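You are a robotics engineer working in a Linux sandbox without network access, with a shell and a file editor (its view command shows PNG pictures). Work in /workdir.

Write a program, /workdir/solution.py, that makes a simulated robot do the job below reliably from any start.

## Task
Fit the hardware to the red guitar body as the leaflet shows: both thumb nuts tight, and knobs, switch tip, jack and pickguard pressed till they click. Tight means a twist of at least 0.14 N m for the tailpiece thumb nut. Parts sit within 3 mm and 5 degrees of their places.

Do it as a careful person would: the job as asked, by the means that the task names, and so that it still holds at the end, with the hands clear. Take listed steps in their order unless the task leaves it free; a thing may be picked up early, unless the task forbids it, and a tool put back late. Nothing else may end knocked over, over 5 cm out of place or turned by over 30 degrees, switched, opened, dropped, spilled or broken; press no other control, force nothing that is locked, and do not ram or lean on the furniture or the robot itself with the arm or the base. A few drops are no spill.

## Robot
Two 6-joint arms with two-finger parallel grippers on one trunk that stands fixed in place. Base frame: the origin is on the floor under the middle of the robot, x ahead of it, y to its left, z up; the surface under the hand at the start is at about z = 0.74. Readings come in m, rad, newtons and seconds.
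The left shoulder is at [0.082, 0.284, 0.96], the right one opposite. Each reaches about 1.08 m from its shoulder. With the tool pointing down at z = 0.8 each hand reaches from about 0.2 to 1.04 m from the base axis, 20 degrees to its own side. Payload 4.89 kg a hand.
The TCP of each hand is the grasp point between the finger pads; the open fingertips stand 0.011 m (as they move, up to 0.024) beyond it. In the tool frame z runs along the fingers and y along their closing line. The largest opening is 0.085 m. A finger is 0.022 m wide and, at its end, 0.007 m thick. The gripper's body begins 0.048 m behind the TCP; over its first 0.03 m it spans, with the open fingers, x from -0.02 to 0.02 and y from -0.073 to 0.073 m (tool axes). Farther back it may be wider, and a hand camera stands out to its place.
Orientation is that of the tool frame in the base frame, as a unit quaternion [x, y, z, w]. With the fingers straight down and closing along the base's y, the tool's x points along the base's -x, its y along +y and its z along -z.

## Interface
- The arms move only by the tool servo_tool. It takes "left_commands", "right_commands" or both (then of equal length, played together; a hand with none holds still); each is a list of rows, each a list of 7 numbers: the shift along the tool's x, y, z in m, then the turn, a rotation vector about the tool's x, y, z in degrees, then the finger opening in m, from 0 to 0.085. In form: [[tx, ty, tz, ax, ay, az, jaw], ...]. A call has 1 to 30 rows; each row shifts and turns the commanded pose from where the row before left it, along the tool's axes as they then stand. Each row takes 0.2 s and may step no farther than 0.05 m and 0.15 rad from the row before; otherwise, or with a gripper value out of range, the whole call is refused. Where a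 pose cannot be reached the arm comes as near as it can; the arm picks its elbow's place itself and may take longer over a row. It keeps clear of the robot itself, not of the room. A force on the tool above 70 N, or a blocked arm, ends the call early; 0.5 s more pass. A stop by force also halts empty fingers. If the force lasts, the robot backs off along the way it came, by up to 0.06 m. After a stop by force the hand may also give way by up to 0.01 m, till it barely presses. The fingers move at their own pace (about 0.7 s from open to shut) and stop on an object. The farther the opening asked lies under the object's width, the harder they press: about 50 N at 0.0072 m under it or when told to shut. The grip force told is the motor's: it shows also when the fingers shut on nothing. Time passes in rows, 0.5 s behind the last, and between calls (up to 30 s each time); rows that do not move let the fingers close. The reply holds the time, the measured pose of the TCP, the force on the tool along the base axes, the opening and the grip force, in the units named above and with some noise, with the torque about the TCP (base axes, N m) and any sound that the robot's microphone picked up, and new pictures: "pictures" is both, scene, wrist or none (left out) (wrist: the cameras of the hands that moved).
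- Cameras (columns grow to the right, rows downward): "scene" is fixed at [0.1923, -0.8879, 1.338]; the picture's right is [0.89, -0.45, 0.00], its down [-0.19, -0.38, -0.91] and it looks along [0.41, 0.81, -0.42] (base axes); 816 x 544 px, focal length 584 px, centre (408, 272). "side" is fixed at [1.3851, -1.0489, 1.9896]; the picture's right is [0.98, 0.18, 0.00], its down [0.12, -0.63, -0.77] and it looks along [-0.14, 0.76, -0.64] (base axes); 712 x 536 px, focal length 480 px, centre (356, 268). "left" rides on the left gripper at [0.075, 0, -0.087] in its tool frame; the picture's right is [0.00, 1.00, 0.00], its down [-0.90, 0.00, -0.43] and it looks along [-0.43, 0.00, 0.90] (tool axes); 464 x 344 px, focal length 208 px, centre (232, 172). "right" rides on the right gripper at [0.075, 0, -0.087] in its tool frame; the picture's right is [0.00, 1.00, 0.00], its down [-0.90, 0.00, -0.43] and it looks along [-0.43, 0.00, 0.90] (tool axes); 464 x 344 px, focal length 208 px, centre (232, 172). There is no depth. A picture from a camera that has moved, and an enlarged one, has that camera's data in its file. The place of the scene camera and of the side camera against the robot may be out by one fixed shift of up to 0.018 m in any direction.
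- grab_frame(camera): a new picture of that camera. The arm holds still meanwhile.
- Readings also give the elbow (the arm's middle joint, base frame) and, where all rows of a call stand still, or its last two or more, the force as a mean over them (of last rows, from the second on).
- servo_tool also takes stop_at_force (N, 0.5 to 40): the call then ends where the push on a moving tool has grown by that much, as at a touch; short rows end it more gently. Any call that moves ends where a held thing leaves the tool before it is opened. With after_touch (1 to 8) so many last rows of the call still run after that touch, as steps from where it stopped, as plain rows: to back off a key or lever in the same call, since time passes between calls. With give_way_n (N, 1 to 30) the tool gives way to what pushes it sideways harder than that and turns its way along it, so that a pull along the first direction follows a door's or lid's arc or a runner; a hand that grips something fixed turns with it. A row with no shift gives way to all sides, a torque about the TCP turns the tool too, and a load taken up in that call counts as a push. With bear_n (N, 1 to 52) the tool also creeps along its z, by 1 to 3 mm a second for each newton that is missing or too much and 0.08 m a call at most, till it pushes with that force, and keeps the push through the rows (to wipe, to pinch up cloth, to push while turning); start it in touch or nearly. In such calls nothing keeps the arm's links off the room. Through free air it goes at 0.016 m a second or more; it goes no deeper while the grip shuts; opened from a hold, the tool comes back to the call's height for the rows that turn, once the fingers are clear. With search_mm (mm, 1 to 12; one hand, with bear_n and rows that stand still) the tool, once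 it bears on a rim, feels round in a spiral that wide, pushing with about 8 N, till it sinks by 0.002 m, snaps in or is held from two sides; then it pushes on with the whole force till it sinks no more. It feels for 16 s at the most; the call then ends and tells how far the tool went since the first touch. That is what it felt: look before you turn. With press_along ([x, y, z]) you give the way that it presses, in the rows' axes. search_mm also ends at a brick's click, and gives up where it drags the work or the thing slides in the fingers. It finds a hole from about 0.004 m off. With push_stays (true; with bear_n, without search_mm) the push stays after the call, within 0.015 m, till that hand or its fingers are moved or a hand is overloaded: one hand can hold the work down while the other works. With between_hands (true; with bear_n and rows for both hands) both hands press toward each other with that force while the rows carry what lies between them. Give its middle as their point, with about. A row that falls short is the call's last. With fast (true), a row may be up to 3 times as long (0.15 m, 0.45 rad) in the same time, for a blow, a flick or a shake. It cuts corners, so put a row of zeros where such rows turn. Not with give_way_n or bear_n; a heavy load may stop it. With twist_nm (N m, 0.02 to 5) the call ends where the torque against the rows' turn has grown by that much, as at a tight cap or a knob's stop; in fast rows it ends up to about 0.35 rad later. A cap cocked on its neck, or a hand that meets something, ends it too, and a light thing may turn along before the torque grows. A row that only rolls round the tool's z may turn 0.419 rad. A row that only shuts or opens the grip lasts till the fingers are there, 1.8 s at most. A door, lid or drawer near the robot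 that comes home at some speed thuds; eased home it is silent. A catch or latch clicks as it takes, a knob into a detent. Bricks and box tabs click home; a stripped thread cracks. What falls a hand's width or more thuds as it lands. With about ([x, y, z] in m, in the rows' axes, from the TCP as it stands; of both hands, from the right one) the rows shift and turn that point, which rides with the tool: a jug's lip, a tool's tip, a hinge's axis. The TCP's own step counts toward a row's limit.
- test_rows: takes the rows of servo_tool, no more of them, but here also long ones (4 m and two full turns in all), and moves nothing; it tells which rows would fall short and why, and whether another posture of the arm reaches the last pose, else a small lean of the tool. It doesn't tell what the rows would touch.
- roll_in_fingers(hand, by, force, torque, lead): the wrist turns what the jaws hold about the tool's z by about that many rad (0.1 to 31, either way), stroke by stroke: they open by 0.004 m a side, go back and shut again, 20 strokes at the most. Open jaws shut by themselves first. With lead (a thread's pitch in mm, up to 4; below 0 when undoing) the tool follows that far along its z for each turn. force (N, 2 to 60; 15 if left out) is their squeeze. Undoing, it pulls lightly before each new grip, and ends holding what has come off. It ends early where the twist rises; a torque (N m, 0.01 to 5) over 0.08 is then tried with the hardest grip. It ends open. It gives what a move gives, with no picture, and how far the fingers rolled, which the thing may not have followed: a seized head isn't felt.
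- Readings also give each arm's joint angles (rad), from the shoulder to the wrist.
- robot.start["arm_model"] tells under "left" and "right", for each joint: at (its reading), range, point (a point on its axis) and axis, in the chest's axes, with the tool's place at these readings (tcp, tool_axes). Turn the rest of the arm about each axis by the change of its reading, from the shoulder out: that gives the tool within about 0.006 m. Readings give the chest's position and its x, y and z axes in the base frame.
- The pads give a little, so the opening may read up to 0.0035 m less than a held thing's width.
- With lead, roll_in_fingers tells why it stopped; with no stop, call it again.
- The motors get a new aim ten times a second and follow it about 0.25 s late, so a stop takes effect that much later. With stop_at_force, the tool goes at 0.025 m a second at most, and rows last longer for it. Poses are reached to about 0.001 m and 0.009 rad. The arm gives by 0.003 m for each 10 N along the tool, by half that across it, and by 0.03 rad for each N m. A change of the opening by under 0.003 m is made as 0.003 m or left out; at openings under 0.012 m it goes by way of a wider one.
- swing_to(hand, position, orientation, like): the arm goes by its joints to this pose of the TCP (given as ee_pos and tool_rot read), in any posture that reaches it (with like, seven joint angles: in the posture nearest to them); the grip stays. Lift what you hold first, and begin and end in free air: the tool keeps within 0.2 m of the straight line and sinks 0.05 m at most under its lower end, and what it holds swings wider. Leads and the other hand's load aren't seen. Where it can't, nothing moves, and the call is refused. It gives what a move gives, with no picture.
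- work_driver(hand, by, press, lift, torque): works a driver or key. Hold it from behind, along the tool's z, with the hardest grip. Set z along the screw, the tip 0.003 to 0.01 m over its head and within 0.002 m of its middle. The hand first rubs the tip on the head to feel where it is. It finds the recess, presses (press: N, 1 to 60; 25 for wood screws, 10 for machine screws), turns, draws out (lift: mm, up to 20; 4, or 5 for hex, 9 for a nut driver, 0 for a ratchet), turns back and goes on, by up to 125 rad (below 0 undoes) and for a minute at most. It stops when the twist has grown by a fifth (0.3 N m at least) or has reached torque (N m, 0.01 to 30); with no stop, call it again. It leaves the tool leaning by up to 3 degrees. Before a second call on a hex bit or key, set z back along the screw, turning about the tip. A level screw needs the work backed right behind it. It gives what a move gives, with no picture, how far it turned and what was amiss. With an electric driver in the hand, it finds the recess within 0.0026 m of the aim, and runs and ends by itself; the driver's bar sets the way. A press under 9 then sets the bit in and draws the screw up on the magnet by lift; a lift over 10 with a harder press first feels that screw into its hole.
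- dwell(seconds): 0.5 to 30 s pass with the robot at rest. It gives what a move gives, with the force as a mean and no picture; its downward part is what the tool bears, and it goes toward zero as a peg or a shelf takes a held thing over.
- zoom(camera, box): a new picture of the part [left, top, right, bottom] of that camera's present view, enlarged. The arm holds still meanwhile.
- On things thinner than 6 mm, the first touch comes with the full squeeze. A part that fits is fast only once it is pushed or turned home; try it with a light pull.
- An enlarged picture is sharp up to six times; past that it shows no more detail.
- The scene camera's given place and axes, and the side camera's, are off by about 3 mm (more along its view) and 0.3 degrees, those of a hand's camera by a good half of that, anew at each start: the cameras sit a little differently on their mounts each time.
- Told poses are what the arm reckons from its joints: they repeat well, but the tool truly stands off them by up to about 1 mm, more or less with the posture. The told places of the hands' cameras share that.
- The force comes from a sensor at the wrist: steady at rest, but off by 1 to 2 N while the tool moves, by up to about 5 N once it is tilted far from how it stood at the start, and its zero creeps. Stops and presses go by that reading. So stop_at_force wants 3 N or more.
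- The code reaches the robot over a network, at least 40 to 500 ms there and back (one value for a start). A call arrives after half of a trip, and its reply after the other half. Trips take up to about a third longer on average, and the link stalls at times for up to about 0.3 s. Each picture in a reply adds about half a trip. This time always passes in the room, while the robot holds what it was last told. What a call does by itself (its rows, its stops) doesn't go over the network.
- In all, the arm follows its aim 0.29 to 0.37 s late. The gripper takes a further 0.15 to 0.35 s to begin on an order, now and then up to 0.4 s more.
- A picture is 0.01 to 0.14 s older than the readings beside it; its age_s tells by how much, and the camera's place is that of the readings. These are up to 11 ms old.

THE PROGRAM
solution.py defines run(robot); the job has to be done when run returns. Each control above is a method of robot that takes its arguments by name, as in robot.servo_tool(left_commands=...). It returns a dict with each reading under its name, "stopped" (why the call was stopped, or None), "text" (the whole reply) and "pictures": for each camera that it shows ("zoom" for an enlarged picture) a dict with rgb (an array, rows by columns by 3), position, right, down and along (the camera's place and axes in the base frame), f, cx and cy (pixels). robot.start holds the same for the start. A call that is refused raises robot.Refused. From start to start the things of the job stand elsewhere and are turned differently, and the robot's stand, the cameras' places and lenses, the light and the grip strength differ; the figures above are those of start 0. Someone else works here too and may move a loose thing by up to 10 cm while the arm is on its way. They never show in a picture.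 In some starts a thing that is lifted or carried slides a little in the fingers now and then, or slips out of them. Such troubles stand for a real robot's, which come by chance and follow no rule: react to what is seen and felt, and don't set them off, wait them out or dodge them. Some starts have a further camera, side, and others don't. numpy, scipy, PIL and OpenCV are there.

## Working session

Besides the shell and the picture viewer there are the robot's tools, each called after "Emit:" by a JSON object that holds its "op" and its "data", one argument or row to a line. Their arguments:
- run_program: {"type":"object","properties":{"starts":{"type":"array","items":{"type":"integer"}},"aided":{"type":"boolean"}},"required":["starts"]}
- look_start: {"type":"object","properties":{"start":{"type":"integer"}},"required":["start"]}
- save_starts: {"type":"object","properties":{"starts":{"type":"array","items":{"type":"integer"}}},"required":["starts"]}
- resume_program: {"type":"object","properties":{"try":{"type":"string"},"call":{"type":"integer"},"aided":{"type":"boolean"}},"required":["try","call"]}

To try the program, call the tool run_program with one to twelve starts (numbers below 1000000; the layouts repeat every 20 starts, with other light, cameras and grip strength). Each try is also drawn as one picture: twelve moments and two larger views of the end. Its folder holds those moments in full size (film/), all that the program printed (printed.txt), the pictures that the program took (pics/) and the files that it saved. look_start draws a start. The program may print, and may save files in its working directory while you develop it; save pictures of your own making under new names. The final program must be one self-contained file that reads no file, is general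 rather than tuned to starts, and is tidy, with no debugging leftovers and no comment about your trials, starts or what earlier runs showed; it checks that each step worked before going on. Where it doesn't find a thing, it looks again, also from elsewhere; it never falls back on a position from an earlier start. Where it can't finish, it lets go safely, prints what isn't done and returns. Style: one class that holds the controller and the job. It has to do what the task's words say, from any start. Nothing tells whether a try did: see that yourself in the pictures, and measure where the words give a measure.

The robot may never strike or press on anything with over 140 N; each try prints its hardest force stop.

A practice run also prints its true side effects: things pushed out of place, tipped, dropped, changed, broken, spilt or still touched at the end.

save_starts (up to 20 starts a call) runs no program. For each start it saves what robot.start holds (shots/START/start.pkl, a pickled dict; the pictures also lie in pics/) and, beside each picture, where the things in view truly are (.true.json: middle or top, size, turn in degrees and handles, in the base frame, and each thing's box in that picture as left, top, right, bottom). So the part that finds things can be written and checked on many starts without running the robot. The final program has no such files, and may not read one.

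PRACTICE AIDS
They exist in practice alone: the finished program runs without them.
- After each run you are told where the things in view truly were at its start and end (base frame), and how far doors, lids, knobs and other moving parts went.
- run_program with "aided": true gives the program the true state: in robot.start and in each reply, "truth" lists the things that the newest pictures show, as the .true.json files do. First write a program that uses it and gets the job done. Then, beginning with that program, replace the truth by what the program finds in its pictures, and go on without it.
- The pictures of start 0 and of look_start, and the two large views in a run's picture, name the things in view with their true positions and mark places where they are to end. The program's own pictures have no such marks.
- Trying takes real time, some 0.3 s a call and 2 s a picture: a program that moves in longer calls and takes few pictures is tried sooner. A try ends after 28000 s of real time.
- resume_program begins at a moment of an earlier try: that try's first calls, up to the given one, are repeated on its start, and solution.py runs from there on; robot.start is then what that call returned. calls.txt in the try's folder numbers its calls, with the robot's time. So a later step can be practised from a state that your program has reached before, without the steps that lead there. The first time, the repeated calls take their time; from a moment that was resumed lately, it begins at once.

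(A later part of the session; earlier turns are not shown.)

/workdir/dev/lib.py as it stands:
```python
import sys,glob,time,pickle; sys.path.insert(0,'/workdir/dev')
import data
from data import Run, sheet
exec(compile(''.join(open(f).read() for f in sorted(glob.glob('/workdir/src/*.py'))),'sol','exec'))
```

Emit:
{"op": "run_program", "data": {
  "starts": [100,101,102,103,104,105,106,108,109,110,111,112],
  "aided": true
}}

```text
start 100: the program did not end by itself; ended at 253 s after 152 calls; force stops 0; side effects: none; picture: runs/011_start100/film.png
truly, at the start (base frame, m): cream bar pickup middle [0.781, 0.289, 0.761], turned 77.0 degrees; black bar pickup middle [0.912, 0.309, 0.757], turned 129.0 degrees; six-saddle bridge middle [0.568, 0.178, 0.755], turned 157.0 degrees; stop tailpiece middle [0.73, 0.373, 0.754], turned -145.0 degrees; control plate middle [0.83, -0.325, 0.764], turned -90.0 degrees; amber control knob middle [0.913, -0.309, 0.748], turned -95.0 degrees; amber control knob middle [0.786, -0.301, 0.757], turned 148.0 degrees; amber control knob middle [0.671, -0.26, 0.757], turned 97.0 degrees; tailpiece thumb nut middle [0.557, 0.262, 0.754], turned -99.0 degrees; tailpiece thumb nut middle [0.567, 0.403, 0.75], turned -175.0 degrees; switch tip middle [0.542, -0.395, 0.746], turned 133.0 degrees; output jack cup middle [0.577, -0.167, 0.762], turned 95.0 degrees; raised pickguard middle [0.659, -0.422, 0.753], turned -55.0 degrees; blue patch plug middle [0.805, 0.432, 0.747], turned -90.0 degrees; blue patch plug middle [0.805, 0.474, 0.747], turned -90.0 degrees; half-size guitar body middle [0.734, -0.005, 0.779], turned -90.0 degrees
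truly, at the end (base frame, m): cream bar pickup middle [0.781, 0.289, 0.761], turned 77.0 degrees; black bar pickup middle [0.912, 0.309, 0.757], turned 129.0 degrees; six-saddle bridge middle [0.568, 0.178, 0.755], turned 157.0 degrees; stop tailpiece middle [0.73, 0.373, 0.754], turned -145.0 degrees; control plate middle [0.83, -0.325, 0.764], turned -90.0 degrees; amber control knob middle [0.913, -0.309, 0.748], turned -95.0 degrees; amber control knob middle [0.786, -0.301, 0.757], turned 148.0 degrees; amber control knob middle [0.671, -0.26, 0.757], turned 97.0 degrees; tailpiece thumb nut middle [0.557, 0.262, 0.754], turned -99.0 degrees; tailpiece thumb nut middle [0.567, 0.403, 0.75], turned -175.0 degrees; switch tip middle [0.542, -0.395, 0.746], turned 133.0 degrees; output jack cup middle [0.577, -0.167, 0.762], turned 95.0 degrees; raised pickguard middle [0.659, -0.422, 0.753], turned -55.0 degrees; yellow patch plug middle [0.805, -0.452, 0.747], turned -90.0 degrees; yellow patch plug middle [0.805, -0.494, 0.747], turned -90.0 degrees; green patch plug middle [0.805, -0.536, 0.747], turned -90.0 degrees

start 101: the program ran to its end; ended at 1710 s after 763 calls; force stops 0; side effects: none; picture: runs/011_start101/film.png
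truly, at the start (base frame, m): cream bar pickup middle [0.772, 0.317, 0.761], turned -165.0 degrees; black bar pickup middle [0.924, 0.267, 0.752], turned 90.0 degrees; six-saddle bridge middle [0.549, -0.007, 0.754], turned -153.0 degrees; stop tailpiece middle [0.571, 0.372, 0.754], turned -79.0 degrees; control plate middle [0.83, -0.325, 0.764], turned -90.0 degrees; amber control knob middle [0.767, -0.296, 0.757], turned -40.0 degrees; amber control knob middle [0.963, -0.266, 0.748], turned -92.0 degrees; amber control knob middle [0.87, -0.421, 0.748], turned 171.0 degrees; tailpiece thumb nut middle [0.547, 0.128, 0.75], turned 13.0 degrees; tailpiece thumb nut middle [0.575, 0.319, 0.754], turned 119.0 degrees; switch tip middle [0.584, -0.145, 0.755], turned 92.0 degrees; output jack cup middle [0.721, -0.31, 0.762], turned 6.0 degrees; raised pickguard middle [0.619, -0.417, 0.753], turned 48.0 degrees; guitar work board middle [0.715, -0.01, 0.752], turned -90.0 degrees; half-size guitar body middle [0.734, -0.005, 0.779], turned -90.0 degrees
truly, at the end (base frame, m): cream bar pickup middle [0.735, -0.085, 0.784], turned -90.0 degrees; black bar pickup middle [0.734, 0.004, 0.784], turned 90.0 degrees; six-saddle bridge middle [0.735, 0.045, 0.798], turned 90.0 degrees; stop tailpiece middle [0.734, 0.088, 0.795], turned -89.0 degrees; control plate middle [0.645, 0.069, 0.788], turned -90.0 degrees; amber control knob middle [0.645, 0.114, 0.799], turned -1.0 degrees; amber control knob middle [0.645, 0.081, 0.799], turned -65.0 degrees; amber control knob middle [0.646, 0.048, 0.799], turned -52.0 degrees; tailpiece thumb nut middle [0.693, 0.089, 0.806], turned -15.0 degrees; tailpiece thumb nut middle [0.775, 0.089, 0.806], turned 90.0 degrees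; switch tip middle [0.646, 0.019, 0.803], turned -23.0 degrees; output jack cup middle [0.714, 0.143, 0.783], turned 16.0 degrees; raised pickguard middle [0.664, -0.074, 0.788], turned -90.0 degrees
552: the knob is not where it was expected
fitted 13 cpu 196

start 102: the program did not end by itself; ended at 29 s after 37 calls; force stops 0; side effects: none; picture: runs/011_start102/film.png
truly, at the start (base frame, m): cream bar pickup middle [0.862, 0.246, 0.761], turned 11.0 degrees; black bar pickup middle [0.791, 0.365, 0.761], turned -176.0 degrees; six-saddle bridge middle [0.675, 0.268, 0.755], turned -177.0 degrees; stop tailpiece middle [0.558, 0.295, 0.754], turned 119.0 degrees; control plate middle [0.97, -0.298, 0.755], turned 129.0 degrees; amber control knob middle [0.841, -0.269, 0.757], turned 123.0 degrees; amber control knob middle [0.76, -0.325, 0.757], turned -90.0 degrees; amber control knob middle [0.722, -0.404, 0.757], turned -62.0 degrees; tailpiece thumb nut middle [0.542, 0.162, 0.75], turned 95.0 degrees; tailpiece thumb nut middle [0.643, 0.259, 0.754], turned -84.0 degrees; switch tip middle [0.792, -0.334, 0.755], turned 127.0 degrees; output jack cup middle [0.672, -0.261, 0.762], turned 158.0 degrees; raised pickguard middle [0.573, -0.35, 0.757], turned -45.0 degrees; yellow patch plug middle [0.805, -0.452, 0.747], turned -90.0 degrees; guitar work board middle [0.715, -0.01, 0.752], turned -90.0 degrees; half-size guitar body middle [0.734, -0.005, 0.779], turned -90.0 degrees
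truly, at the end (base frame, m): cream bar pickup middle [0.862, 0.246, 0.761], turned 11.0 degrees; black bar pickup middle [0.791, 0.365, 0.761], turned -176.0 degrees; six-saddle bridge middle [0.675, 0.268, 0.755], turned -177.0 degrees; stop tailpiece middle [0.558, 0.295, 0.754], turned 119.0 degrees; control plate middle [0.97, -0.298, 0.755], turned 129.0 degrees; amber control knob middle [0.841, -0.269, 0.757], turned 123.0 degrees; amber control knob middle [0.76, -0.325, 0.757], turned -90.0 degrees; amber control knob middle [0.722, -0.404, 0.757], turned -62.0 degrees; tailpiece thumb nut middle [0.542, 0.162, 0.75], turned 95.0 degrees; tailpiece thumb nut middle [0.643, 0.259, 0.754], turned -84.0 degrees; output jack cup middle [0.672, -0.261, 0.762], turned 158.0 degrees; raised pickguard middle [0.573, -0.35, 0.757], turned -45.0 degrees; blue patch plug middle [0.805, 0.432, 0.747], turned -90.0 degrees; blue patch plug middle [0.805, 0.474, 0.747], turned -90.0 degrees; red patch plug middle [0.805, 0.516, 0.747], turned -90.0 degrees; red patch plug middle [0.805, 0.558, 0.747], turned -90.0 degrees

start 103: the program ran to its end; ended at 344 s after 193 calls; force stops 0; side effects: none; picture: runs/011_start103/film.png
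truly, at the start (base frame, m): cream bar pickup middle [1.013, 0.284, 0.752], turned -59.0 degrees; black bar pickup middle [0.822, 0.363, 0.761], turned -23.0 degrees; six-saddle bridge middle [0.694, 0.259, 0.755], turned -76.0 degrees; stop tailpiece middle [0.625, 0.16, 0.754], turned 1.0 degrees; control plate middle [0.935, -0.294, 0.763], turned 178.0 degrees; amber control knob middle [0.81, -0.265, 0.757], turned -90.0 degrees; amber control knob middle [0.841, -0.332, 0.757], turned 92.0 degrees; amber control knob middle [0.774, -0.421, 0.752], turned 7.0 degrees; tailpiece thumb nut middle [0.64, 0.343, 0.754], turned -77.0 degrees; tailpiece thumb nut middle [0.595, 0.388, 0.75], turned 88.0 degrees; switch tip middle [0.951, -0.357, 0.746], turned -90.0 degrees; output jack cup middle [0.613, -0.143, 0.762], turned -90.0 degrees; raised pickguard middle [0.608, -0.357, 0.753], turned -59.0 degrees; yellow patch plug middle [0.855, -0.452, 0.747], turned -90.0 degrees; half-size guitar body middle [0.784, -0.005, 0.779], turned -90.0 degrees; guitar work board middle [0.765, -0.01, 0.752], turned -90.0 degrees
truly, at the end (base frame, m): cream bar pickup middle [1.013, 0.284, 0.752], turned -59.0 degrees; black bar pickup middle [0.785, 0.005, 0.784], turned -90.0 degrees; six-saddle bridge middle [0.694, 0.259, 0.755], turned -76.0 degrees; stop tailpiece middle [0.625, 0.16, 0.754], turned 1.0 degrees; control plate middle [0.935, -0.294, 0.763], turned 178.0 degrees; amber control knob middle [0.81, -0.265, 0.757], turned -90.0 degrees; amber control knob middle [0.841, -0.332, 0.757], turned 92.0 degrees; amber control knob middle [0.774, -0.421, 0.752], turned 7.0 degrees; tailpiece thumb nut middle [0.64, 0.343, 0.754], turned -77.0 degrees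; tailpiece thumb nut middle [0.595, 0.388, 0.75], turned 88.0 degrees; switch tip middle [0.951, -0.357, 0.746], turned -90.0 degrees; output jack cup middle [0.613, -0.143, 0.762], turned -90.0 degrees; raised pickguard middle [0.608, -0.357, 0.753], turned -59.0 degrees; guitar hardware leaflet middle [1.09, -0.01, 0.873], turned -90.0 degrees; blue pedal lead middle [0.964, 0.453, 0.743]; half-size guitar body middle [0.784, -0.005, 0.779], turned -90.0 degrees
115: no way found to take the cream pickup
121: no way found to take the cream pickup
127: no way found to take the cream pickup
133: no way found to take the cream pickup
139: no way found to take the cream pickup
145: no way found to take the cream pickup
151: no way found to take the cream pickup
157: no way found to take the cream pickup
163: no way found to take the cream pickup
169: no way found to take the cream pickup
175: no way found to take the cream pickup
181: no way found to take the cream pickup
187: no way found to take the cream pickup
193: no way found to take the cream pickup
END LookupError('the cream pickup could not be fitted')
fitted 1 cpu 131

start 104: the program did not end by itself; ended at 33 s after 37 calls; force stops 0; side effects: none; picture: runs/011_start104/film.png
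truly, at the start (base frame, m): cream bar pickup middle [0.895, 0.198, 0.752], turned -4.0 degrees; black bar pickup middle [0.884, 0.333, 0.76], turned -76.0 degrees; six-saddle bridge middle [0.75, 0.355, 0.755], turned 118.0 degrees; stop tailpiece middle [0.55, 0.348, 0.753], turned -40.0 degrees; control plate middle [0.83, -0.325, 0.764], turned -90.0 degrees; amber control knob middle [0.959, -0.273, 0.748], turned 177.0 degrees; amber control knob middle [0.771, -0.272, 0.757], turned 79.0 degrees; amber control knob middle [0.667, -0.423, 0.748], turned 84.0 degrees; tailpiece thumb nut middle [0.591, 0.282, 0.754], turned -89.0 degrees; tailpiece thumb nut middle [0.684, 0.355, 0.754], turned 83.0 degrees; switch tip middle [0.882, -0.399, 0.746], turned 92.0 degrees; output jack cup middle [0.709, -0.254, 0.762], turned 25.0 degrees; raised pickguard middle [0.552, -0.405, 0.749], turned -46.0 degrees; guitar work board middle [0.715, -0.01, 0.752], turned -90.0 degrees; half-size guitar body middle [0.734, -0.005, 0.779], turned -90.0 degrees; blue patch plug middle [0.805, 0.432, 0.747], turned -90.0 degrees
truly, at the end (base frame, m): cream bar pickup middle [0.895, 0.198, 0.752], turned -4.0 degrees; black bar pickup middle [0.884, 0.333, 0.76], turned -76.0 degrees; six-saddle bridge middle [0.75, 0.355, 0.755], turned 118.0 degrees; stop tailpiece middle [0.55, 0.348, 0.753], turned -40.0 degrees; control plate middle [0.83, -0.325, 0.764], turned -90.0 degrees; amber control knob middle [0.959, -0.273, 0.748], turned 177.0 degrees; amber control knob middle [0.771, -0.272, 0.757], turned 79.0 degrees; amber control knob middle [0.667, -0.423, 0.748], turned 84.0 degrees; tailpiece thumb nut middle [0.591, 0.282, 0.754], turned -89.0 degrees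; tailpiece thumb nut middle [0.684, 0.355, 0.754], turned 83.0 degrees; switch tip middle [0.882, -0.399, 0.746], turned 92.0 degrees; output jack cup middle [0.709, -0.254, 0.762], turned 25.0 degrees; raised pickguard middle [0.552, -0.405, 0.749], turned -46.0 degrees; blue patch plug middle [0.805, 0.432, 0.747], turned -90.0 degrees; blue patch plug middle [0.805, 0.474, 0.747], turned -90.0 degrees; red patch plug middle [0.805, 0.516, 0.747], turned -90.0 degrees

start 105: the program ran to its end; ended at 1115 s after 694 calls; force stops 0; side effects: none; picture: runs/011_start105/film.png
truly, at the start (base frame, m): cream bar pickup middle [0.939, 0.239, 0.761], turned -57.0 degrees; black bar pickup middle [0.936, 0.365, 0.761], turned -176.0 degrees; six-saddle bridge middle [0.659, 0.37, 0.755], turned -60.0 degrees; stop tailpiece middle [0.803, 0.235, 0.754], turned 118.0 degrees; control plate middle [0.955, -0.275, 0.764], turned -135.0 degrees; amber control knob middle [0.86, -0.265, 0.757], turned -90.0 degrees; amber control knob middle [0.86, -0.325, 0.757], turned -90.0 degrees; amber control knob middle [0.788, -0.236, 0.757], turned -167.0 degrees; tailpiece thumb nut middle [0.714, 0.239, 0.754], turned 81.0 degrees; tailpiece thumb nut middle [0.642, 0.278, 0.75], turned 94.0 degrees; switch tip middle [0.706, -0.238, 0.755], turned 28.0 degrees; output jack cup middle [0.96, -0.369, 0.762], turned 136.0 degrees; raised pickguard middle [0.686, -0.34, 0.759], turned -165.0 degrees
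truly, at the end (base frame, m): cream bar pickup middle [0.835, -0.085, 0.784], turned -90.0 degrees; black bar pickup middle [0.835, 0.005, 0.784], turned -90.0 degrees; six-saddle bridge middle [0.835, 0.045, 0.798], turned -90.0 degrees; stop tailpiece middle [0.835, 0.089, 0.795], turned 90.0 degrees; control plate middle [0.955, -0.275, 0.764], turned -135.0 degrees; amber control knob middle [0.86, -0.265, 0.757], turned -90.0 degrees; amber control knob middle [0.86, -0.325, 0.757], turned -90.0 degrees; amber control knob middle [0.788, -0.236, 0.757], turned -167.0 degrees; tailpiece thumb nut middle [0.876, 0.089, 0.806], turned 79.0 degrees; tailpiece thumb nut middle [0.642, 0.278, 0.75], turned 94.0 degrees; switch tip middle [0.707, -0.24, 0.755], turned -60.0 degrees; output jack cup middle [0.96, -0.369, 0.762], turned 136.0 degrees; raised pickguard middle [0.686, -0.34, 0.759], turned -165.0 degrees; yellow patch plug middle [0.905, -0.452, 0.747], turned -90.0 degrees; yellow patch plug middle [0.905, -0.494, 0.747], turned -90.0 degrees; green patch plug middle [0.905, -0.536, 0.747], turned -90.0 degrees
315: the thumb nut is not where it was expected
349: the thumb nut is not where it was expected
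384: the thumb nut is not where it was expected
418: the thumb nut is not where it was expected
453: the thumb nut is not where it was expected
487: the thumb nut is not where it was expected
579: the thumb nut is not where it was expected
END LookupError('no thumb nut was found')
fitted 5 cpu 346

start 106: the program ran to its end; ended at 1150 s after 566 calls; force stops 0; side effects: eg knob1 is still touched; picture: runs/011_start106/film.png
truly, at the start (base frame, m): cream bar pickup middle [0.821, 0.177, 0.761], turned -85.0 degrees; black bar pickup middle [0.885, 0.301, 0.759], turned 156.0 degrees; six-saddle bridge middle [0.56, 0.245, 0.755], turned -138.0 degrees; stop tailpiece middle [0.717, 0.324, 0.754], turned -116.0 degrees; control plate middle [0.85, -0.347, 0.764], turned -73.0 degrees; amber control knob middle [0.76, -0.315, 0.757], turned -90.0 degrees; amber control knob middle [0.968, -0.332, 0.748], turned 23.0 degrees; amber control knob middle [0.698, -0.381, 0.757], turned -169.0 degrees; tailpiece thumb nut middle [0.561, 0.312, 0.754], turned -173.0 degrees; tailpiece thumb nut middle [0.729, 0.211, 0.754], turned 139.0 degrees; switch tip middle [0.714, -0.296, 0.755], turned -132.0 degrees; output jack cup middle [0.815, -0.48, 0.755], turned -59.0 degrees; raised pickguard middle [0.566, -0.143, 0.757], turned -83.0 degrees; guitar work board middle [0.715, -0.06, 0.752], turned -90.0 degrees; half-size guitar body middle [0.734, -0.055, 0.779], turned -90.0 degrees
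truly, at the end (base frame, m): cream bar pickup middle [0.734, -0.135, 0.784], turned -90.0 degrees; black bar pickup middle [0.734, -0.045, 0.784], turned 90.0 degrees; six-saddle bridge middle [0.734, -0.005, 0.798], turned -90.0 degrees; stop tailpiece middle [0.734, 0.039, 0.795], turned -89.0 degrees; control plate middle [0.667, -0.147, 0.996], turned -91.0 degrees; amber control knob middle [0.76, -0.315, 0.757], turned -90.0 degrees; amber control knob middle [0.668, -0.102, 1.007], turned 125.0 degrees; amber control knob middle [0.698, -0.381, 0.757], turned -169.0 degrees; tailpiece thumb nut middle [0.775, 0.039, 0.806], turned 162.0 degrees; tailpiece thumb nut middle [0.693, 0.039, 0.806], turned 117.0 degrees; switch tip middle [0.715, -0.298, 0.755], turned -62.0 degrees; output jack cup middle [0.713, 0.093, 0.783], turned -108.0 degrees; raised pickguard middle [0.566, -0.143, 0.757], turned -83.0 degrees; half-size guitar body middle [0.733, -0.054, 0.779], turned -90.0 degrees; guitar work board middle [0.715, -0.06, 0.752], turned -90.0 degrees; guitar hardware leaflet middle [1.033, -0.078, 0.873], turned -98.0 degrees
297: the thumb nut is no longer where it was
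303: the thumb nut is not where it was expected
536: the body is not where it was expected
549: the body is not where it was expected
554: no place found to set the knob down
555: no place found to set the knob down
556: no place found to set the knob down
557: no place found to set the knob down
558: no place found to set the knob down
559: no place found to set the knob down
560: no place found to set the knob down
561: no place found to set the knob down
562: no place found to set the knob down
563: no place found to set the knob down
564: no place found to set the knob down
565: no place found to set the knob down
END LookupError('the knob could not be fitted')
fitted 9 cpu 153

start 108: the program ran to its end; ended at 501 s after 290 calls; force stops 0; side effects: none; picture: runs/011_start108/film.png
truly, at the start (base frame, m): cream bar pickup middle [0.783, 0.256, 0.761], turned -153.0 degrees; black bar pickup middle [0.81, 0.335, 0.761], turned -94.0 degrees; six-saddle bridge middle [0.82, 0.406, 0.746], turned -44.0 degrees; stop tailpiece middle [0.668, 0.391, 0.754], turned -8.0 degrees; control plate middle [0.882, -0.309, 0.764], turned -19.0 degrees; amber control knob middle [0.76, -0.265, 0.757], turned -90.0 degrees; amber control knob middle [0.768, -0.303, 0.757], turned -88.0 degrees; amber control knob middle [0.887, -0.401, 0.748], turned 138.0 degrees; tailpiece thumb nut middle [0.547, 0.238, 0.75], turned -44.0 degrees; tailpiece thumb nut middle [0.582, 0.164, 0.754], turned 0.0 degrees; switch tip middle [0.651, -0.225, 0.755], turned 113.0 degrees; output jack cup middle [0.62, -0.419, 0.753], turned 102.0 degrees; raised pickguard middle [0.566, -0.242, 0.753], turned 163.0 degrees; half-size guitar body middle [0.734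, -0.005, 0.779], turned -90.0 degrees; guitar work board middle [0.715, -0.01, 0.752], turned -90.0 degrees; blue patch plug middle [0.805, 0.432, 0.747], turned -90.0 degrees
truly, at the end (base frame, m): cream bar pickup middle [0.735, -0.085, 0.784], turned -90.0 degrees; black bar pickup middle [0.735, 0.005, 0.784], turned -90.0 degrees; six-saddle bridge middle [0.803, 0.347, 0.755], turned -71.0 degrees; stop tailpiece middle [0.668, 0.391, 0.754], turned -8.0 degrees; control plate middle [0.882, -0.309, 0.764], turned -19.0 degrees; amber control knob middle [0.76, -0.265, 0.757], turned -90.0 degrees; amber control knob middle [0.768, -0.303, 0.757], turned -88.0 degrees; amber control knob middle [0.887, -0.401, 0.748], turned 138.0 degrees; tailpiece thumb nut middle [0.547, 0.238, 0.75], turned -44.0 degrees; tailpiece thumb nut middle [0.582, 0.164, 0.754], turned 0.0 degrees; switch tip middle [0.651, -0.225, 0.755], turned 113.0 degrees; output jack cup middle [0.62, -0.419, 0.753], turned 102.0 degrees; raised pickguard middle [0.566, -0.242, 0.753], turned 163.0 degrees; blue patch plug middle [0.805, 0.432, 0.747], turned -90.0 degrees; blue pedal lead middle [0.914, 0.453, 0.743]; blue patch plug middle [0.805, 0.474, 0.747], turned -90.0 degrees
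224: no room for the fingers round the bridge
230: no room for the fingers round the bridge
236: no room for the fingers round the bridge
242: no room for the fingers round the bridge
248: no room for the fingers round the bridge
254: no room for the fingers round the bridge
260: no room for the fingers round the bridge
266: no room for the fingers round the bridge
272: no room for the fingers round the bridge
278: no room for the fingers round the bridge
284: no room for the fingers round the bridge
290: no room for the fingers round the bridge
END LookupError('the bridge could not be fitted')
fitted 2 cpu 131

start 109: the program ran to its end; ended at 1495 s after 804 calls; force stops 0; side effects: none; picture: runs/011_start109/film.png
truly, at the start (base frame, m): cream bar pickup middle [0.924, 0.27, 0.761], turned 82.0 degrees; black bar pickup middle [0.843, 0.412, 0.761], turned -9.0 degrees; six-saddle bridge middle [0.629, 0.0, 0.755], turned 8.0 degrees; stop tailpiece middle [0.699, 0.387, 0.754], turned -126.0 degrees; control plate middle [0.929, -0.255, 0.764], turned -126.0 degrees; amber control knob middle [0.81, -0.215, 0.757], turned -90.0 degrees; amber control knob middle [0.825, -0.256, 0.757], turned 16.0 degrees; amber control knob middle [0.675, -0.238, 0.757], turned -129.0 degrees; tailpiece thumb nut middle [0.633, 0.296, 0.754], turned 30.0 degrees; tailpiece thumb nut middle [0.778, 0.291, 0.754], turned -91.0 degrees; switch tip middle [0.587, -0.099, 0.746], turned -93.0 degrees; output jack cup middle [0.592, -0.133, 0.753], turned -20.0 degrees; raised pickguard middle [0.672, -0.335, 0.753], turned -84.0 degrees; blue patch plug middle [0.855, 0.482, 0.747], turned -90.0 degrees; blue patch plug middle [0.855, 0.524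, 0.747], turned -90.0 degrees; red patch plug middle [0.855, 0.566, 0.747], turned -90.0 degrees
truly, at the end (base frame, m): cream bar pickup middle [0.785, -0.035, 0.784], turned 90.0 degrees; black bar pickup middle [0.785, 0.055, 0.784], turned -90.0 degrees; six-saddle bridge middle [0.784, 0.095, 0.798], turned 90.0 degrees; stop tailpiece middle [0.784, 0.139, 0.795], turned -90.0 degrees; control plate middle [0.695, 0.12, 0.788], turned -90.0 degrees; amber control knob middle [0.695, 0.132, 0.799], turned -9.0 degrees; amber control knob middle [0.695, 0.099, 0.799], turned 59.0 degrees; amber control knob middle [0.695, 0.165, 0.799], turned -143.0 degrees; tailpiece thumb nut middle [0.826, 0.139, 0.806], turned 12.0 degrees; tailpiece thumb nut middle [0.744, 0.139, 0.806], turned -109.0 degrees; switch tip middle [0.695, 0.07, 0.803], turned -111.0 degrees; output jack cup middle [0.765, 0.193, 0.783], turned 15.0 degrees; raised pickguard middle [0.672, -0.336, 0.753], turned -84.0 degrees; yellow patch plug middle [0.855, -0.402, 0.747], turned -90.0 degrees; yellow patch plug middle [0.855, -0.444, 0.747], turned -90.0 degrees; green patch plug middle [0.855, -0.486, 0.747], turned -90.0 degrees
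89: the left hand was stopped: stopped in row 5 (left hand): the held thing left the tool; the commanded pose is n
265: the left hand was stopped: stopped in row 4 (left hand): the held thing left the tool; the commanded pose is n
688: the switch tip does not sit right
END LookupError('no switch tip was found')
fitted 11 cpu 234

start 110: the program ran to its end; ended at 2229 s after 1218 calls; force stops 0; side effects: none; picture: runs/011_start110/film.png
truly, at the start (base frame, m): cream bar pickup middle [0.864, 0.251, 0.761], turned -53.0 degrees; black bar pickup middle [0.857, 0.357, 0.761], turned -132.0 degrees; six-saddle bridge middle [0.645, 0.242, 0.755], turned -89.0 degrees; stop tailpiece middle [0.589, 0.327, 0.754], turned -30.0 degrees; control plate middle [0.83, -0.325, 0.764], turned -90.0 degrees; amber control knob middle [0.938, -0.301, 0.748], turned 142.0 degrees; amber control knob middle [0.76, -0.325, 0.757], turned -90.0 degrees; amber control knob middle [0.68, -0.33, 0.757], turned -87.0 degrees; tailpiece thumb nut middle [0.689, 0.283, 0.754], turned 50.0 degrees; tailpiece thumb nut middle [0.727, 0.239, 0.754], turned -166.0 degrees; switch tip middle [0.638, -0.24, 0.755], turned -41.0 degrees; output jack cup middle [0.702, -0.405, 0.762], turned -43.0 degrees; raised pickguard middle [0.573, -0.287, 0.757], turned -101.0 degrees; half-size guitar body middle [0.734, -0.005, 0.779], turned -90.0 degrees; guitar work board middle [0.715, -0.01, 0.752], turned -90.0 degrees; blue patch plug middle [0.805, 0.432, 0.747], turned -90.0 degrees
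truly, at the end (base frame, m): cream bar pickup middle [0.735, -0.086, 0.784], turned -89.0 degrees; black bar pickup middle [0.734, 0.005, 0.784], turned -89.0 degrees; six-saddle bridge middle [0.733, 0.044, 0.798], turned -90.0 degrees; stop tailpiece middle [0.732, 0.088, 0.795], turned -89.0 degrees; control plate middle [0.644, 0.068, 0.788], turned -89.0 degrees; amber control knob middle [0.644, 0.08, 0.799], turned 172.0 degrees; amber control knob middle [0.643, 0.113, 0.799], turned -46.0 degrees; amber control knob middle [0.644, 0.047, 0.799], turned -18.0 degrees; tailpiece thumb nut middle [0.774, 0.089, 0.806], turned 29.0 degrees; tailpiece thumb nut middle [0.692, 0.088, 0.806], turned -154.0 degrees; switch tip middle [0.644, 0.018, 0.803], turned -119.0 degrees; output jack cup middle [0.712, 0.142, 0.783], turned -8.0 degrees; raised pickguard middle [0.528, -0.289, 0.748], turned -87.0 degrees; yellow patch plug middle [0.805, -0.452, 0.747], turned -90.0 degrees; yellow patch plug middle [0.805, -0.494, 0.747], turned -90.0 degrees; green patch plug middle [0.805, -0.536, 0.747], turned -90.0 degrees
311: the left hand was stopped: stopped in row 5 (left hand): the held thing left the tool; the commanded pose is n
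421: the jack slipped out of the fingers
489: the jack is not where it was expected
583: the right hand was stopped: stopped in row 7 (right hand): the held thing left the tool; the commanded pose is
663: the control plate does not sit right
707: the control plate does not sit right
844: the knob is not where it was expected
910: the knob is no longer where it was
916: the knob is not where it was expected
1051: the fingers missed the pickguard
1058: the pickguard is not where it was expected
1107: the fingers missed the pickguard
1129: the fingers missed the pickguard
1136: the pickguard is not where it was expected
1170: no room for the fingers round the pickguard
1176: no room for the fingers round the pickguard
1182: no room for the fingers round the pickguard
1188: no room for the fingers round the pickguard
1194: no room for the fingers round the pickguard
1200: no room for the fingers round the pickguard
1206: no room for the fingers round the pickguard
1212: no room for the fingers round the pickguard
1218: no room for the fingers round the pickguard
END LookupError('the pickguard could not be fitted')
fitted 12 cpu 320

start 111: the program did not end by itself; ended at 91 s after 66 calls; force stops 0; side effects: none; picture: runs/011_start111/film.png
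truly, at the start (base frame, m): cream bar pickup middle [0.81, 0.245, 0.761], turned -87.0 degrees; black bar pickup middle [0.89, 0.329, 0.759], turned 102.0 degrees; six-saddle bridge middle [0.599, 0.291, 0.755], turned 127.0 degrees; stop tailpiece middle [0.545, 0.177, 0.752], turned 150.0 degrees; control plate middle [0.853, -0.297, 0.764], turned -163.0 degrees; amber control knob middle [0.76, -0.265, 0.757], turned -90.0 degrees; amber control knob middle [0.76, -0.325, 0.757], turned -90.0 degrees; amber control knob middle [0.697, -0.377, 0.757], turned -10.0 degrees; tailpiece thumb nut middle [0.56, 0.401, 0.75], turned -2.0 degrees; tailpiece thumb nut middle [0.725, 0.304, 0.754], turned -105.0 degrees; switch tip middle [0.729, -0.3, 0.755], turned 87.0 degrees; output jack cup middle [0.544, -0.083, 0.753], turned 50.0 degrees; raised pickguard middle [0.557, -0.253, 0.754], turned -80.0 degrees; half-size guitar body middle [0.734, -0.005, 0.779], turned -90.0 degrees; guitar work board middle [0.715, -0.01, 0.752], turned -90.0 degrees; blue patch plug middle [0.805, 0.432, 0.747], turned -90.0 degrees
truly, at the end (base frame, m): cream bar pickup middle [0.81, 0.245, 0.761], turned -87.0 degrees; black bar pickup middle [0.89, 0.329, 0.759], turned 102.0 degrees; six-saddle bridge middle [0.599, 0.291, 0.755], turned 127.0 degrees; stop tailpiece middle [0.545, 0.177, 0.752], turned 150.0 degrees; control plate middle [0.853, -0.297, 0.764], turned -163.0 degrees; amber control knob middle [0.76, -0.265, 0.757], turned -90.0 degrees; amber control knob middle [0.76, -0.325, 0.757], turned -90.0 degrees; amber control knob middle [0.697, -0.377, 0.757], turned -10.0 degrees; tailpiece thumb nut middle [0.56, 0.401, 0.75], turned -2.0 degrees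; tailpiece thumb nut middle [0.725, 0.304, 0.754], turned -105.0 degrees; switch tip middle [0.729, -0.3, 0.755], turned 87.0 degrees; output jack cup middle [0.544, -0.083, 0.753], turned 50.0 degrees; raised pickguard middle [0.557, -0.253, 0.754], turned -80.0 degrees; yellow patch plug middle [0.805, -0.452, 0.747], turned -90.0 degrees; yellow patch plug middle [0.805, -0.494, 0.747], turned -90.0 degrees; green patch plug middle [0.805, -0.536, 0.747], turned -90.0 degrees

start 112: the program ran to its end; ended at 1803 s after 884 calls; force stops 0; side effects: none; picture: runs/011_start112/film.png
truly, at the start (base frame, m): cream bar pickup middle [0.844, 0.28, 0.761], turned 92.0 degrees; black bar pickup middle [0.846, 0.36, 0.761], turned 23.0 degrees; six-saddle bridge middle [0.582, 0.141, 0.755], turned -1.0 degrees; stop tailpiece middle [0.685, 0.262, 0.754], turned 136.0 degrees; control plate middle [0.906, -0.33, 0.761], turned 133.0 degrees; amber control knob middle [0.76, -0.265, 0.757], turned -90.0 degrees; amber control knob middle [0.798, -0.295, 0.757], turned 155.0 degrees; amber control knob middle [0.692, -0.232, 0.757], turned 36.0 degrees; tailpiece thumb nut middle [0.605, 0.318, 0.754], turned 87.0 degrees; tailpiece thumb nut middle [0.758, 0.372, 0.754], turned 47.0 degrees; switch tip middle [0.841, -0.426, 0.746], turned -82.0 degrees; output jack cup middle [0.564, -0.253, 0.762], turned 64.0 degrees; raised pickguard middle [0.59, -0.378, 0.757], turned -54.0 degrees; yellow patch plug middle [0.805, -0.452, 0.747], turned -90.0 degrees; guitar work board middle [0.715, -0.01, 0.752], turned -90.0 degrees; half-size guitar body middle [0.734, -0.005, 0.779], turned -90.0 degrees
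truly, at the end (base frame, m): cream bar pickup middle [0.735, -0.084, 0.784], turned 90.0 degrees; black bar pickup middle [0.735, 0.006, 0.784], turned 90.0 degrees; six-saddle bridge middle [0.735, 0.046, 0.798], turned 90.0 degrees; stop tailpiece middle [0.735, 0.09, 0.795], turned 90.0 degrees; control plate middle [0.656, 0.074, 0.802], turned -91.0 degrees; amber control knob middle [0.76, -0.265, 0.757], turned -90.0 degrees; amber control knob middle [0.798, -0.295, 0.757], turned 155.0 degrees; amber control knob middle [0.692, -0.232, 0.757], turned 36.0 degrees; tailpiece thumb nut middle [0.694, 0.09, 0.806], turned 134.0 degrees; tailpiece thumb nut middle [0.776, 0.09, 0.806], turned 17.0 degrees; output jack cup middle [0.715, 0.144, 0.783], turned 60.0 degrees; raised pickguard middle [0.59, -0.378, 0.757], turned -54.0 degrees; half-size guitar body middle [0.734, -0.004, 0.779], turned -90.0 degrees; guitar work board middle [0.715, -0.01, 0.752], turned -90.0 degrees; guitar hardware leaflet middle [1.034, -0.025, 0.873], turned -97.0 degrees; patch chart middle [0.749, -0.073, 0.558], turned -90.0 degrees
257: the left hand was stopped: stopped in row 7 (left hand): the held thing left the tool; the commanded pose is n
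466: the jack does not sit right
520: the control plate is no longer where it was
541: the fingers missed the control plate
550: the control plate is no longer where it was
571: the fingers missed the control plate
592: the fingers missed the control plate
613: the fingers missed the control plate
634: the fingers missed the control plate
655: the fingers missed the control plate
676: the fingers missed the control plate
697: the fingers missed the control plate
725: the body is not where it was expected
769: the control plate does not sit right
841: the control plate does not sit right
884: the control plate does not sit right
END LookupError('the control plate could not be fitted')
fitted 7 cpu 212
```

```bash
cd /workdir; for s in 100 102 104 111; do echo == $s; ls runs/011_start$s | head -20; cat runs/011_start$s/printed.txt | tail -5; tail -3 runs/011_start$s/log.txt | cut -c1-300; tail -2 runs/011_start$s/calls.txt | cut -c1-200; done; free -m; nproc; cat /sys/fs/cgroup/memory.max /sys/fs/cgroup/memory.events 2>/dev/null; df -h /workdir
```

```text
== 100
calls.txt
film
film.png
log.txt
o0037_map.png
o0066_map.png
o0094_map.png
o0123_map.png
pics
printed.txt
solution.py
[66 96s] SURVEY right 34s control plate [ 830. -326.  766.] t0 0.64/0.85; pickguard [ 659. -422.  754.] t21 0.72/0.68; switch tip [ 542. -396.  747.] t84 0.83/0.40; knob [ 912. -310.  749.] t177 0.73/0.45; jack [ 577. -168.  763.] t2 0.68/0.37; knob [ 786. -302.  758.] t2 0.58/0.34; knob [ 671. -261
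[94 147s] SURVEY right 28s pickguard [ 659. -422.  754.] t21 0.74/0.83; control plate [ 829. -326.  766.] t1 0.63/0.58; switch tip [ 542. -396.  748.] t84 0.84/0.40; knob [ 912. -310.  749.] t177 0.70/0.43; jack [ 577. -168.  763.] t3 0.64/0.33; knob [ 785. -302.  758.] t3 0.56/0.26; knob [ 671. -26
[123 201s] SURVEY left 23s cream pickup [781. 289. 761.] t1 0.76/0.57; bridge [569. 178. 757.] t2 0.75/0.47; tailpiece [731. 373. 755.] t6 0.66/0.34; thumb nut [557. 262. 753.] t2 0.68/0.34; thumb nut [567. 403. 750.] t92 0.73/0.36 | plugs 7 | missing ['black pickup']
151 251.8 s zoom
152 252.3 s zoom
== 102
calls.txt
film
film.png
log.txt
pics
printed.txt
solution.py
[17 23s]   > servo_tool head pan, tilt: [-0.075, 0.822]
[24 26s]   > servo_tool head pan, tilt: [-0.075, 0.822]
[31 28s]   > servo_tool head pan, tilt: [-0.075, 0.822]
36 28.9 s zoom
37 29.0 s zoom
== 104
calls.txt
film
film.png
log.txt
pics
printed.txt
solution.py
[3 11s] calibrate left True [-2.5  0.4  1.5] [ 0.  -0.1 -0.1]
[7 14s] calibrate right True [-1.3 -0.8  1.9] [-0.  -0.1  0. ]
[8 14s] body [735.6   1.3 785.7] [  0.2   0.1 -89.9] 0.85 bench [ 0.9 -0.5  1.4] [ 0. -0.  0.] stand [938.9 -31.8 740.4] [  0.3   0.2 -88.1] 0.96
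36 32.3 s zoom
37 32.5 s zoom
== 111
calls.txt
film
film.png
log.txt
o0037_map.png
pics
printed.txt
solution.py
[7 15s] calibrate right True [ 1.9 -0.4 -1.4] [ 0. -0. -0.]
[8 15s] body [736.    1.  785.9] [  0.  -0. -90.] 0.83 bench [-0.5 -0.4  1.7] [ 0.  -0.   0.1] stand [931.8   4.  741.1] [ -0.   -0.1 -86.7] 0.88
[37 36s] SURVEY left 66s bridge [599. 292. 756.] t12 0.73/0.73; cream pickup [811. 246. 762.] t0 0.78/0.56; thumb nut [725. 305. 756.] t1 0.64/0.37; switch tip [563. 214. 759.] t41 0.52/0.27; thumb nut [560. 401. 751.] t89 0.63/0.27 | plugs 4 | missing ['black pickup', 'tailpiece', 'jack', 'control 
65 90.9 s zoom
66 91.2 s zoom
               total        used        free      shared  buff/cache   available
Mem:            3984         348        3586          13         274        3636
Swap:              0           0           0
2
Filesystem      Size  Used Avail Use% Mounted on
/dev/vda        252G  2.7G   79G   4% /
```

```bash
cd /workdir && dmesg 2>/dev/null | grep -i -E "oom|killed" | tail -8 | cut -c1-220; cat dev/offl.py dev/data.py dev/vis.py; ls runs/011_start100/pics | head -8; ls runs/011_start100/pics | wc -l; head -c 600 runs/011_start100/calls.txt
```

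```text
import sys; sys.path.insert(0,'/workdir/dev')
from lib import *
NAMES={'black pickup':'black','cream pickup':'cream','bridge':'saddle','tailpiece':'stop tail','thumb nut':'nut','jack':'jack','control plate':'plate','knob':'knob','switch tip':'tip','pickguard':'guard'}
class R: 
    Refused=Exception
    start=pickle.load(open('/workdir/shots/0/start.pkl','rb'))
J=GuitarJob(R)
def NS(v,corr=np.eye(4)): return SimpleNamespace(rgb=v['rgb'],pose=v['pose']@corr,f=v['f'],centre=v['centre'],blockers=[],blurred={},edges=None,hand=v['hand'],tool=v['tool'])
def setup(start):
    r=Run(start); B=r.thing('body')[0]['centre']
    J.body=frame([B[0]+0.001,B[1]+0.0055,0.787],turn('z',-90)); J.bench=J.body.copy(); J.loose=[]; J.map_terrain()
    return r
def stations(r,h): return [s for s in ([NS(v) for v in r.views(lambda t:t[0]=='tile' and t[1]==k,h)] for k in range(4)) if s]
import sys,pickle,glob,os
sys.path.insert(0,'/workdir/dev')
import numpy as np, cv2
from vis import load, sheet
from scipy.spatial.transform import Rotation
np.set_printoptions(precision=4,suppress=True,linewidth=200)
def as_view(p):
    R = np.c_[p["right"], p["down"], p["along"]]
    T=np.eye(4); T[:3,:3]=Rotation.from_matrix(R).as_matrix(); T[:3,3]=p['position']
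    return dict(rgb=p["rgb"], pose=T, f=p["f"], centre=np.array([p["cx"], p["cy"]]))
def runs():
    return {int(os.path.dirname(f).split('start')[1]):os.path.dirname(f) for f in sorted(glob.glob('/workdir/runs/*/index.pkl'))}
class Run:
    def __init__(s,start):
        s.dir=runs()[start]; d=pickle.load(open(s.dir+'/index.pkl','rb')); s.index=d['index']; s.truth=d['truth']; s.mount=d['mount']; s.start=start
        fs=[os.path.basename(f) for f in sorted(glob.glob(s.dir+'/pics/*.png'),key=lambda f:int(os.path.basename(f).split('_')[0])) if not os.path.basename(f).startswith('000')]
        assert len(fs)==len(s.index)
        s.index=[(a,b,f,t) for (a,b,_,t),f in zip(s.index,fs)]
    def views(s,test,hand=None):
        out=[]
        for tag,h,f,tool in s.index:
            if test(tag) and hand in (None,h):
                v=as_view(load(f'{s.dir}/pics/{f}')); v.update(hand=h,tool=v['pose']@np.linalg.inv(s.mount[h]),tool0=tool,tag=tag); out.append(v)
        return out
    def thing(s,name): return [t for t in s.truth if name in t['name']]
def place(T,P): return np.asarray(P)@T[:3,:3].T+T[:3,3]
def project(v,P):
    L=place(np.linalg.inv(v['pose']),P); return v['f']*L[...,:2]/L[...,2:]+v['centre']
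def flat(v,T,xr,yr,res,grid=0.01):
    """plane z=0 of T; x to the right, y up"""
    xs=np.arange(xr[0],xr[1],res); ys=np.arange(yr[1],yr[0],-res)
    X=np.stack([*np.meshgrid(xs,ys),np.zeros((len(ys),len(xs)))],-1)
    uv=(project(v,place(T,X))-0.5).astype(np.float32)
    im=cv2.remap(v['rgb'],uv[...,0],uv[...,1],cv2.INTER_CUBIC)
    if grid:
      for k in np.arange(-60,61)*grid:
        x=int(round((k-xr[0])/res)); y=int(round((yr[1]-k)/res)); c=(0,255,0) if abs(k/grid)%5<1e-6 or abs(k/grid)%5>4.99 else (0,160,255)
        if 0<=x<im.shape[1]: im[::5,x]=c
        if 0<=y<im.shape[0]: im[y,::5]=c
    return im
import numpy as np, cv2, json, glob
def load(f):
    f=f.replace('.png','').replace('.json','')
    p={k:np.array(v) if isinstance(v,list) else v for k,v in json.load(open(f+'.json')).items()}
    p['rgb']=cv2.imread(f+'.png')[:,:,::-1].copy()
    return p
def proj(p,X):
    d=np.asarray(X,float)-p['position']
    z=d@p['along']
    return np.stack([p['cx']+p['f']*(d@p['right'])/z,p['cy']+p['f']*(d@p['down'])/z],-1)
def ray(p,u,v):
    d=p['along']+p['right']*(u-p['cx'])/p['f']+p['down']*(v-p['cy'])/p['f']
    return d/np.linalg.norm(d)
def onz(p,u,v,z):
    d=ray(p,u,v); return p['position']+d*(z-p['position'][2])/d[2]
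def sheet(ims,cols,out,scale=1,labels=None):
    ims=[cv2.resize(i,None,fx=scale,fy=scale,interpolation=cv2.INTER_CUBIC if scale>1 else cv2.INTER_AREA) if scale!=1 else i for i in ims]
    h=max(i.shape[0] for i in ims); w=max(i.shape[1] for i in ims)
    W=np.zeros((h*((len(ims)+cols-1)//cols),w*cols,3),np.uint8)
    for k,i in enumerate(ims):
        if i.ndim==2: i=np.dstack([i]*3)
        y,x=(k//cols)*h,(k%cols)*w
        W[y:y+i.shape[0],x:x+i.shape[1]]=i
        if labels: 
            cv2.putText(W,str(labels[k]),(x+3,y+14),0,0.5,(0,0,0),3); cv2.putText(W,str(labels[k]),(x+3,y+14),0,0.5,(255,255,0),1)
    cv2.imwrite(out,W[:,:,::-1])
def tri(obs):
    A=np.zeros((3,3));b=np.zeros(3)
    for p,(u,v) in obs:
        d=ray(p,u,v); M=np.eye(3)-np.outer(d,d); A+=M; b+=M@p['position']
    return np.linalg.solve(A,b)
def ortho(p,x0,x1,y0,y1,z,res):
    """rows: x from x1 down to x0 ; cols: y from y1 to y0"""
    xs=np.arange(x1,x0,-res); ys=np.arange(y1,y0,-res)
    X=np.stack([*np.meshgrid(xs,ys,indexing='ij'),np.full((len(xs),len(ys)),z)],-1)
    uv=proj(p,X).astype(np.float32)-0.5
    h,w=p['rgb'].shape[:2]
    m=(uv[...,0]>=0)&(uv[...,0]<w-1)&(uv[...,1]>=0)&(uv[...,1]<h-1)
    return cv2.remap(p['rgb'],uv[...,0],uv[...,1],cv2.INTER_LINEAR),m
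000_left.json
000_left.png
000_right.json
000_right.png
000_scene.json
000_scene.png
000_side.json
000_side.png
260
1 11.6 s servo_tool
2 11.9 s zoom
3 12.4 s zoom
4 13.2 s zoom
5 15.8 s servo_tool
6 16.1 s zoom
7 16.6 s zoom
8 17.4 s zoom
9 22.3 s servo_tool
10 24.3 s servo_tool
11 24.8 s zoom
12 25.3 s zoom
13 25.8 s zoom
14 26.4 s zoom
15 26.9 s zoom
16 27.4 s zoom
17 29.8 s servo_tool
18 30.1 s zoom
19 30.6 s zoom
20 31.1 s zoom
21 31.7 s zoom
22 32.2 s zoom
23 32.7 s zoom
24 35.1 s servo_tool
25 35.4 s zoom
26 35.9 s zoom
27 36.5 s zoom
28 37.0 s zoom
29 37.5 s zoom
30 38.0 s zoom
31 40.4 s servo_tool
32 40.8 s zoom
33 41.3 s zoom
34 41.8 s zoom
35 42.3 s zoom
36 42.8 s zoom
37 43.3 s zoom
38 76.7 s se
```

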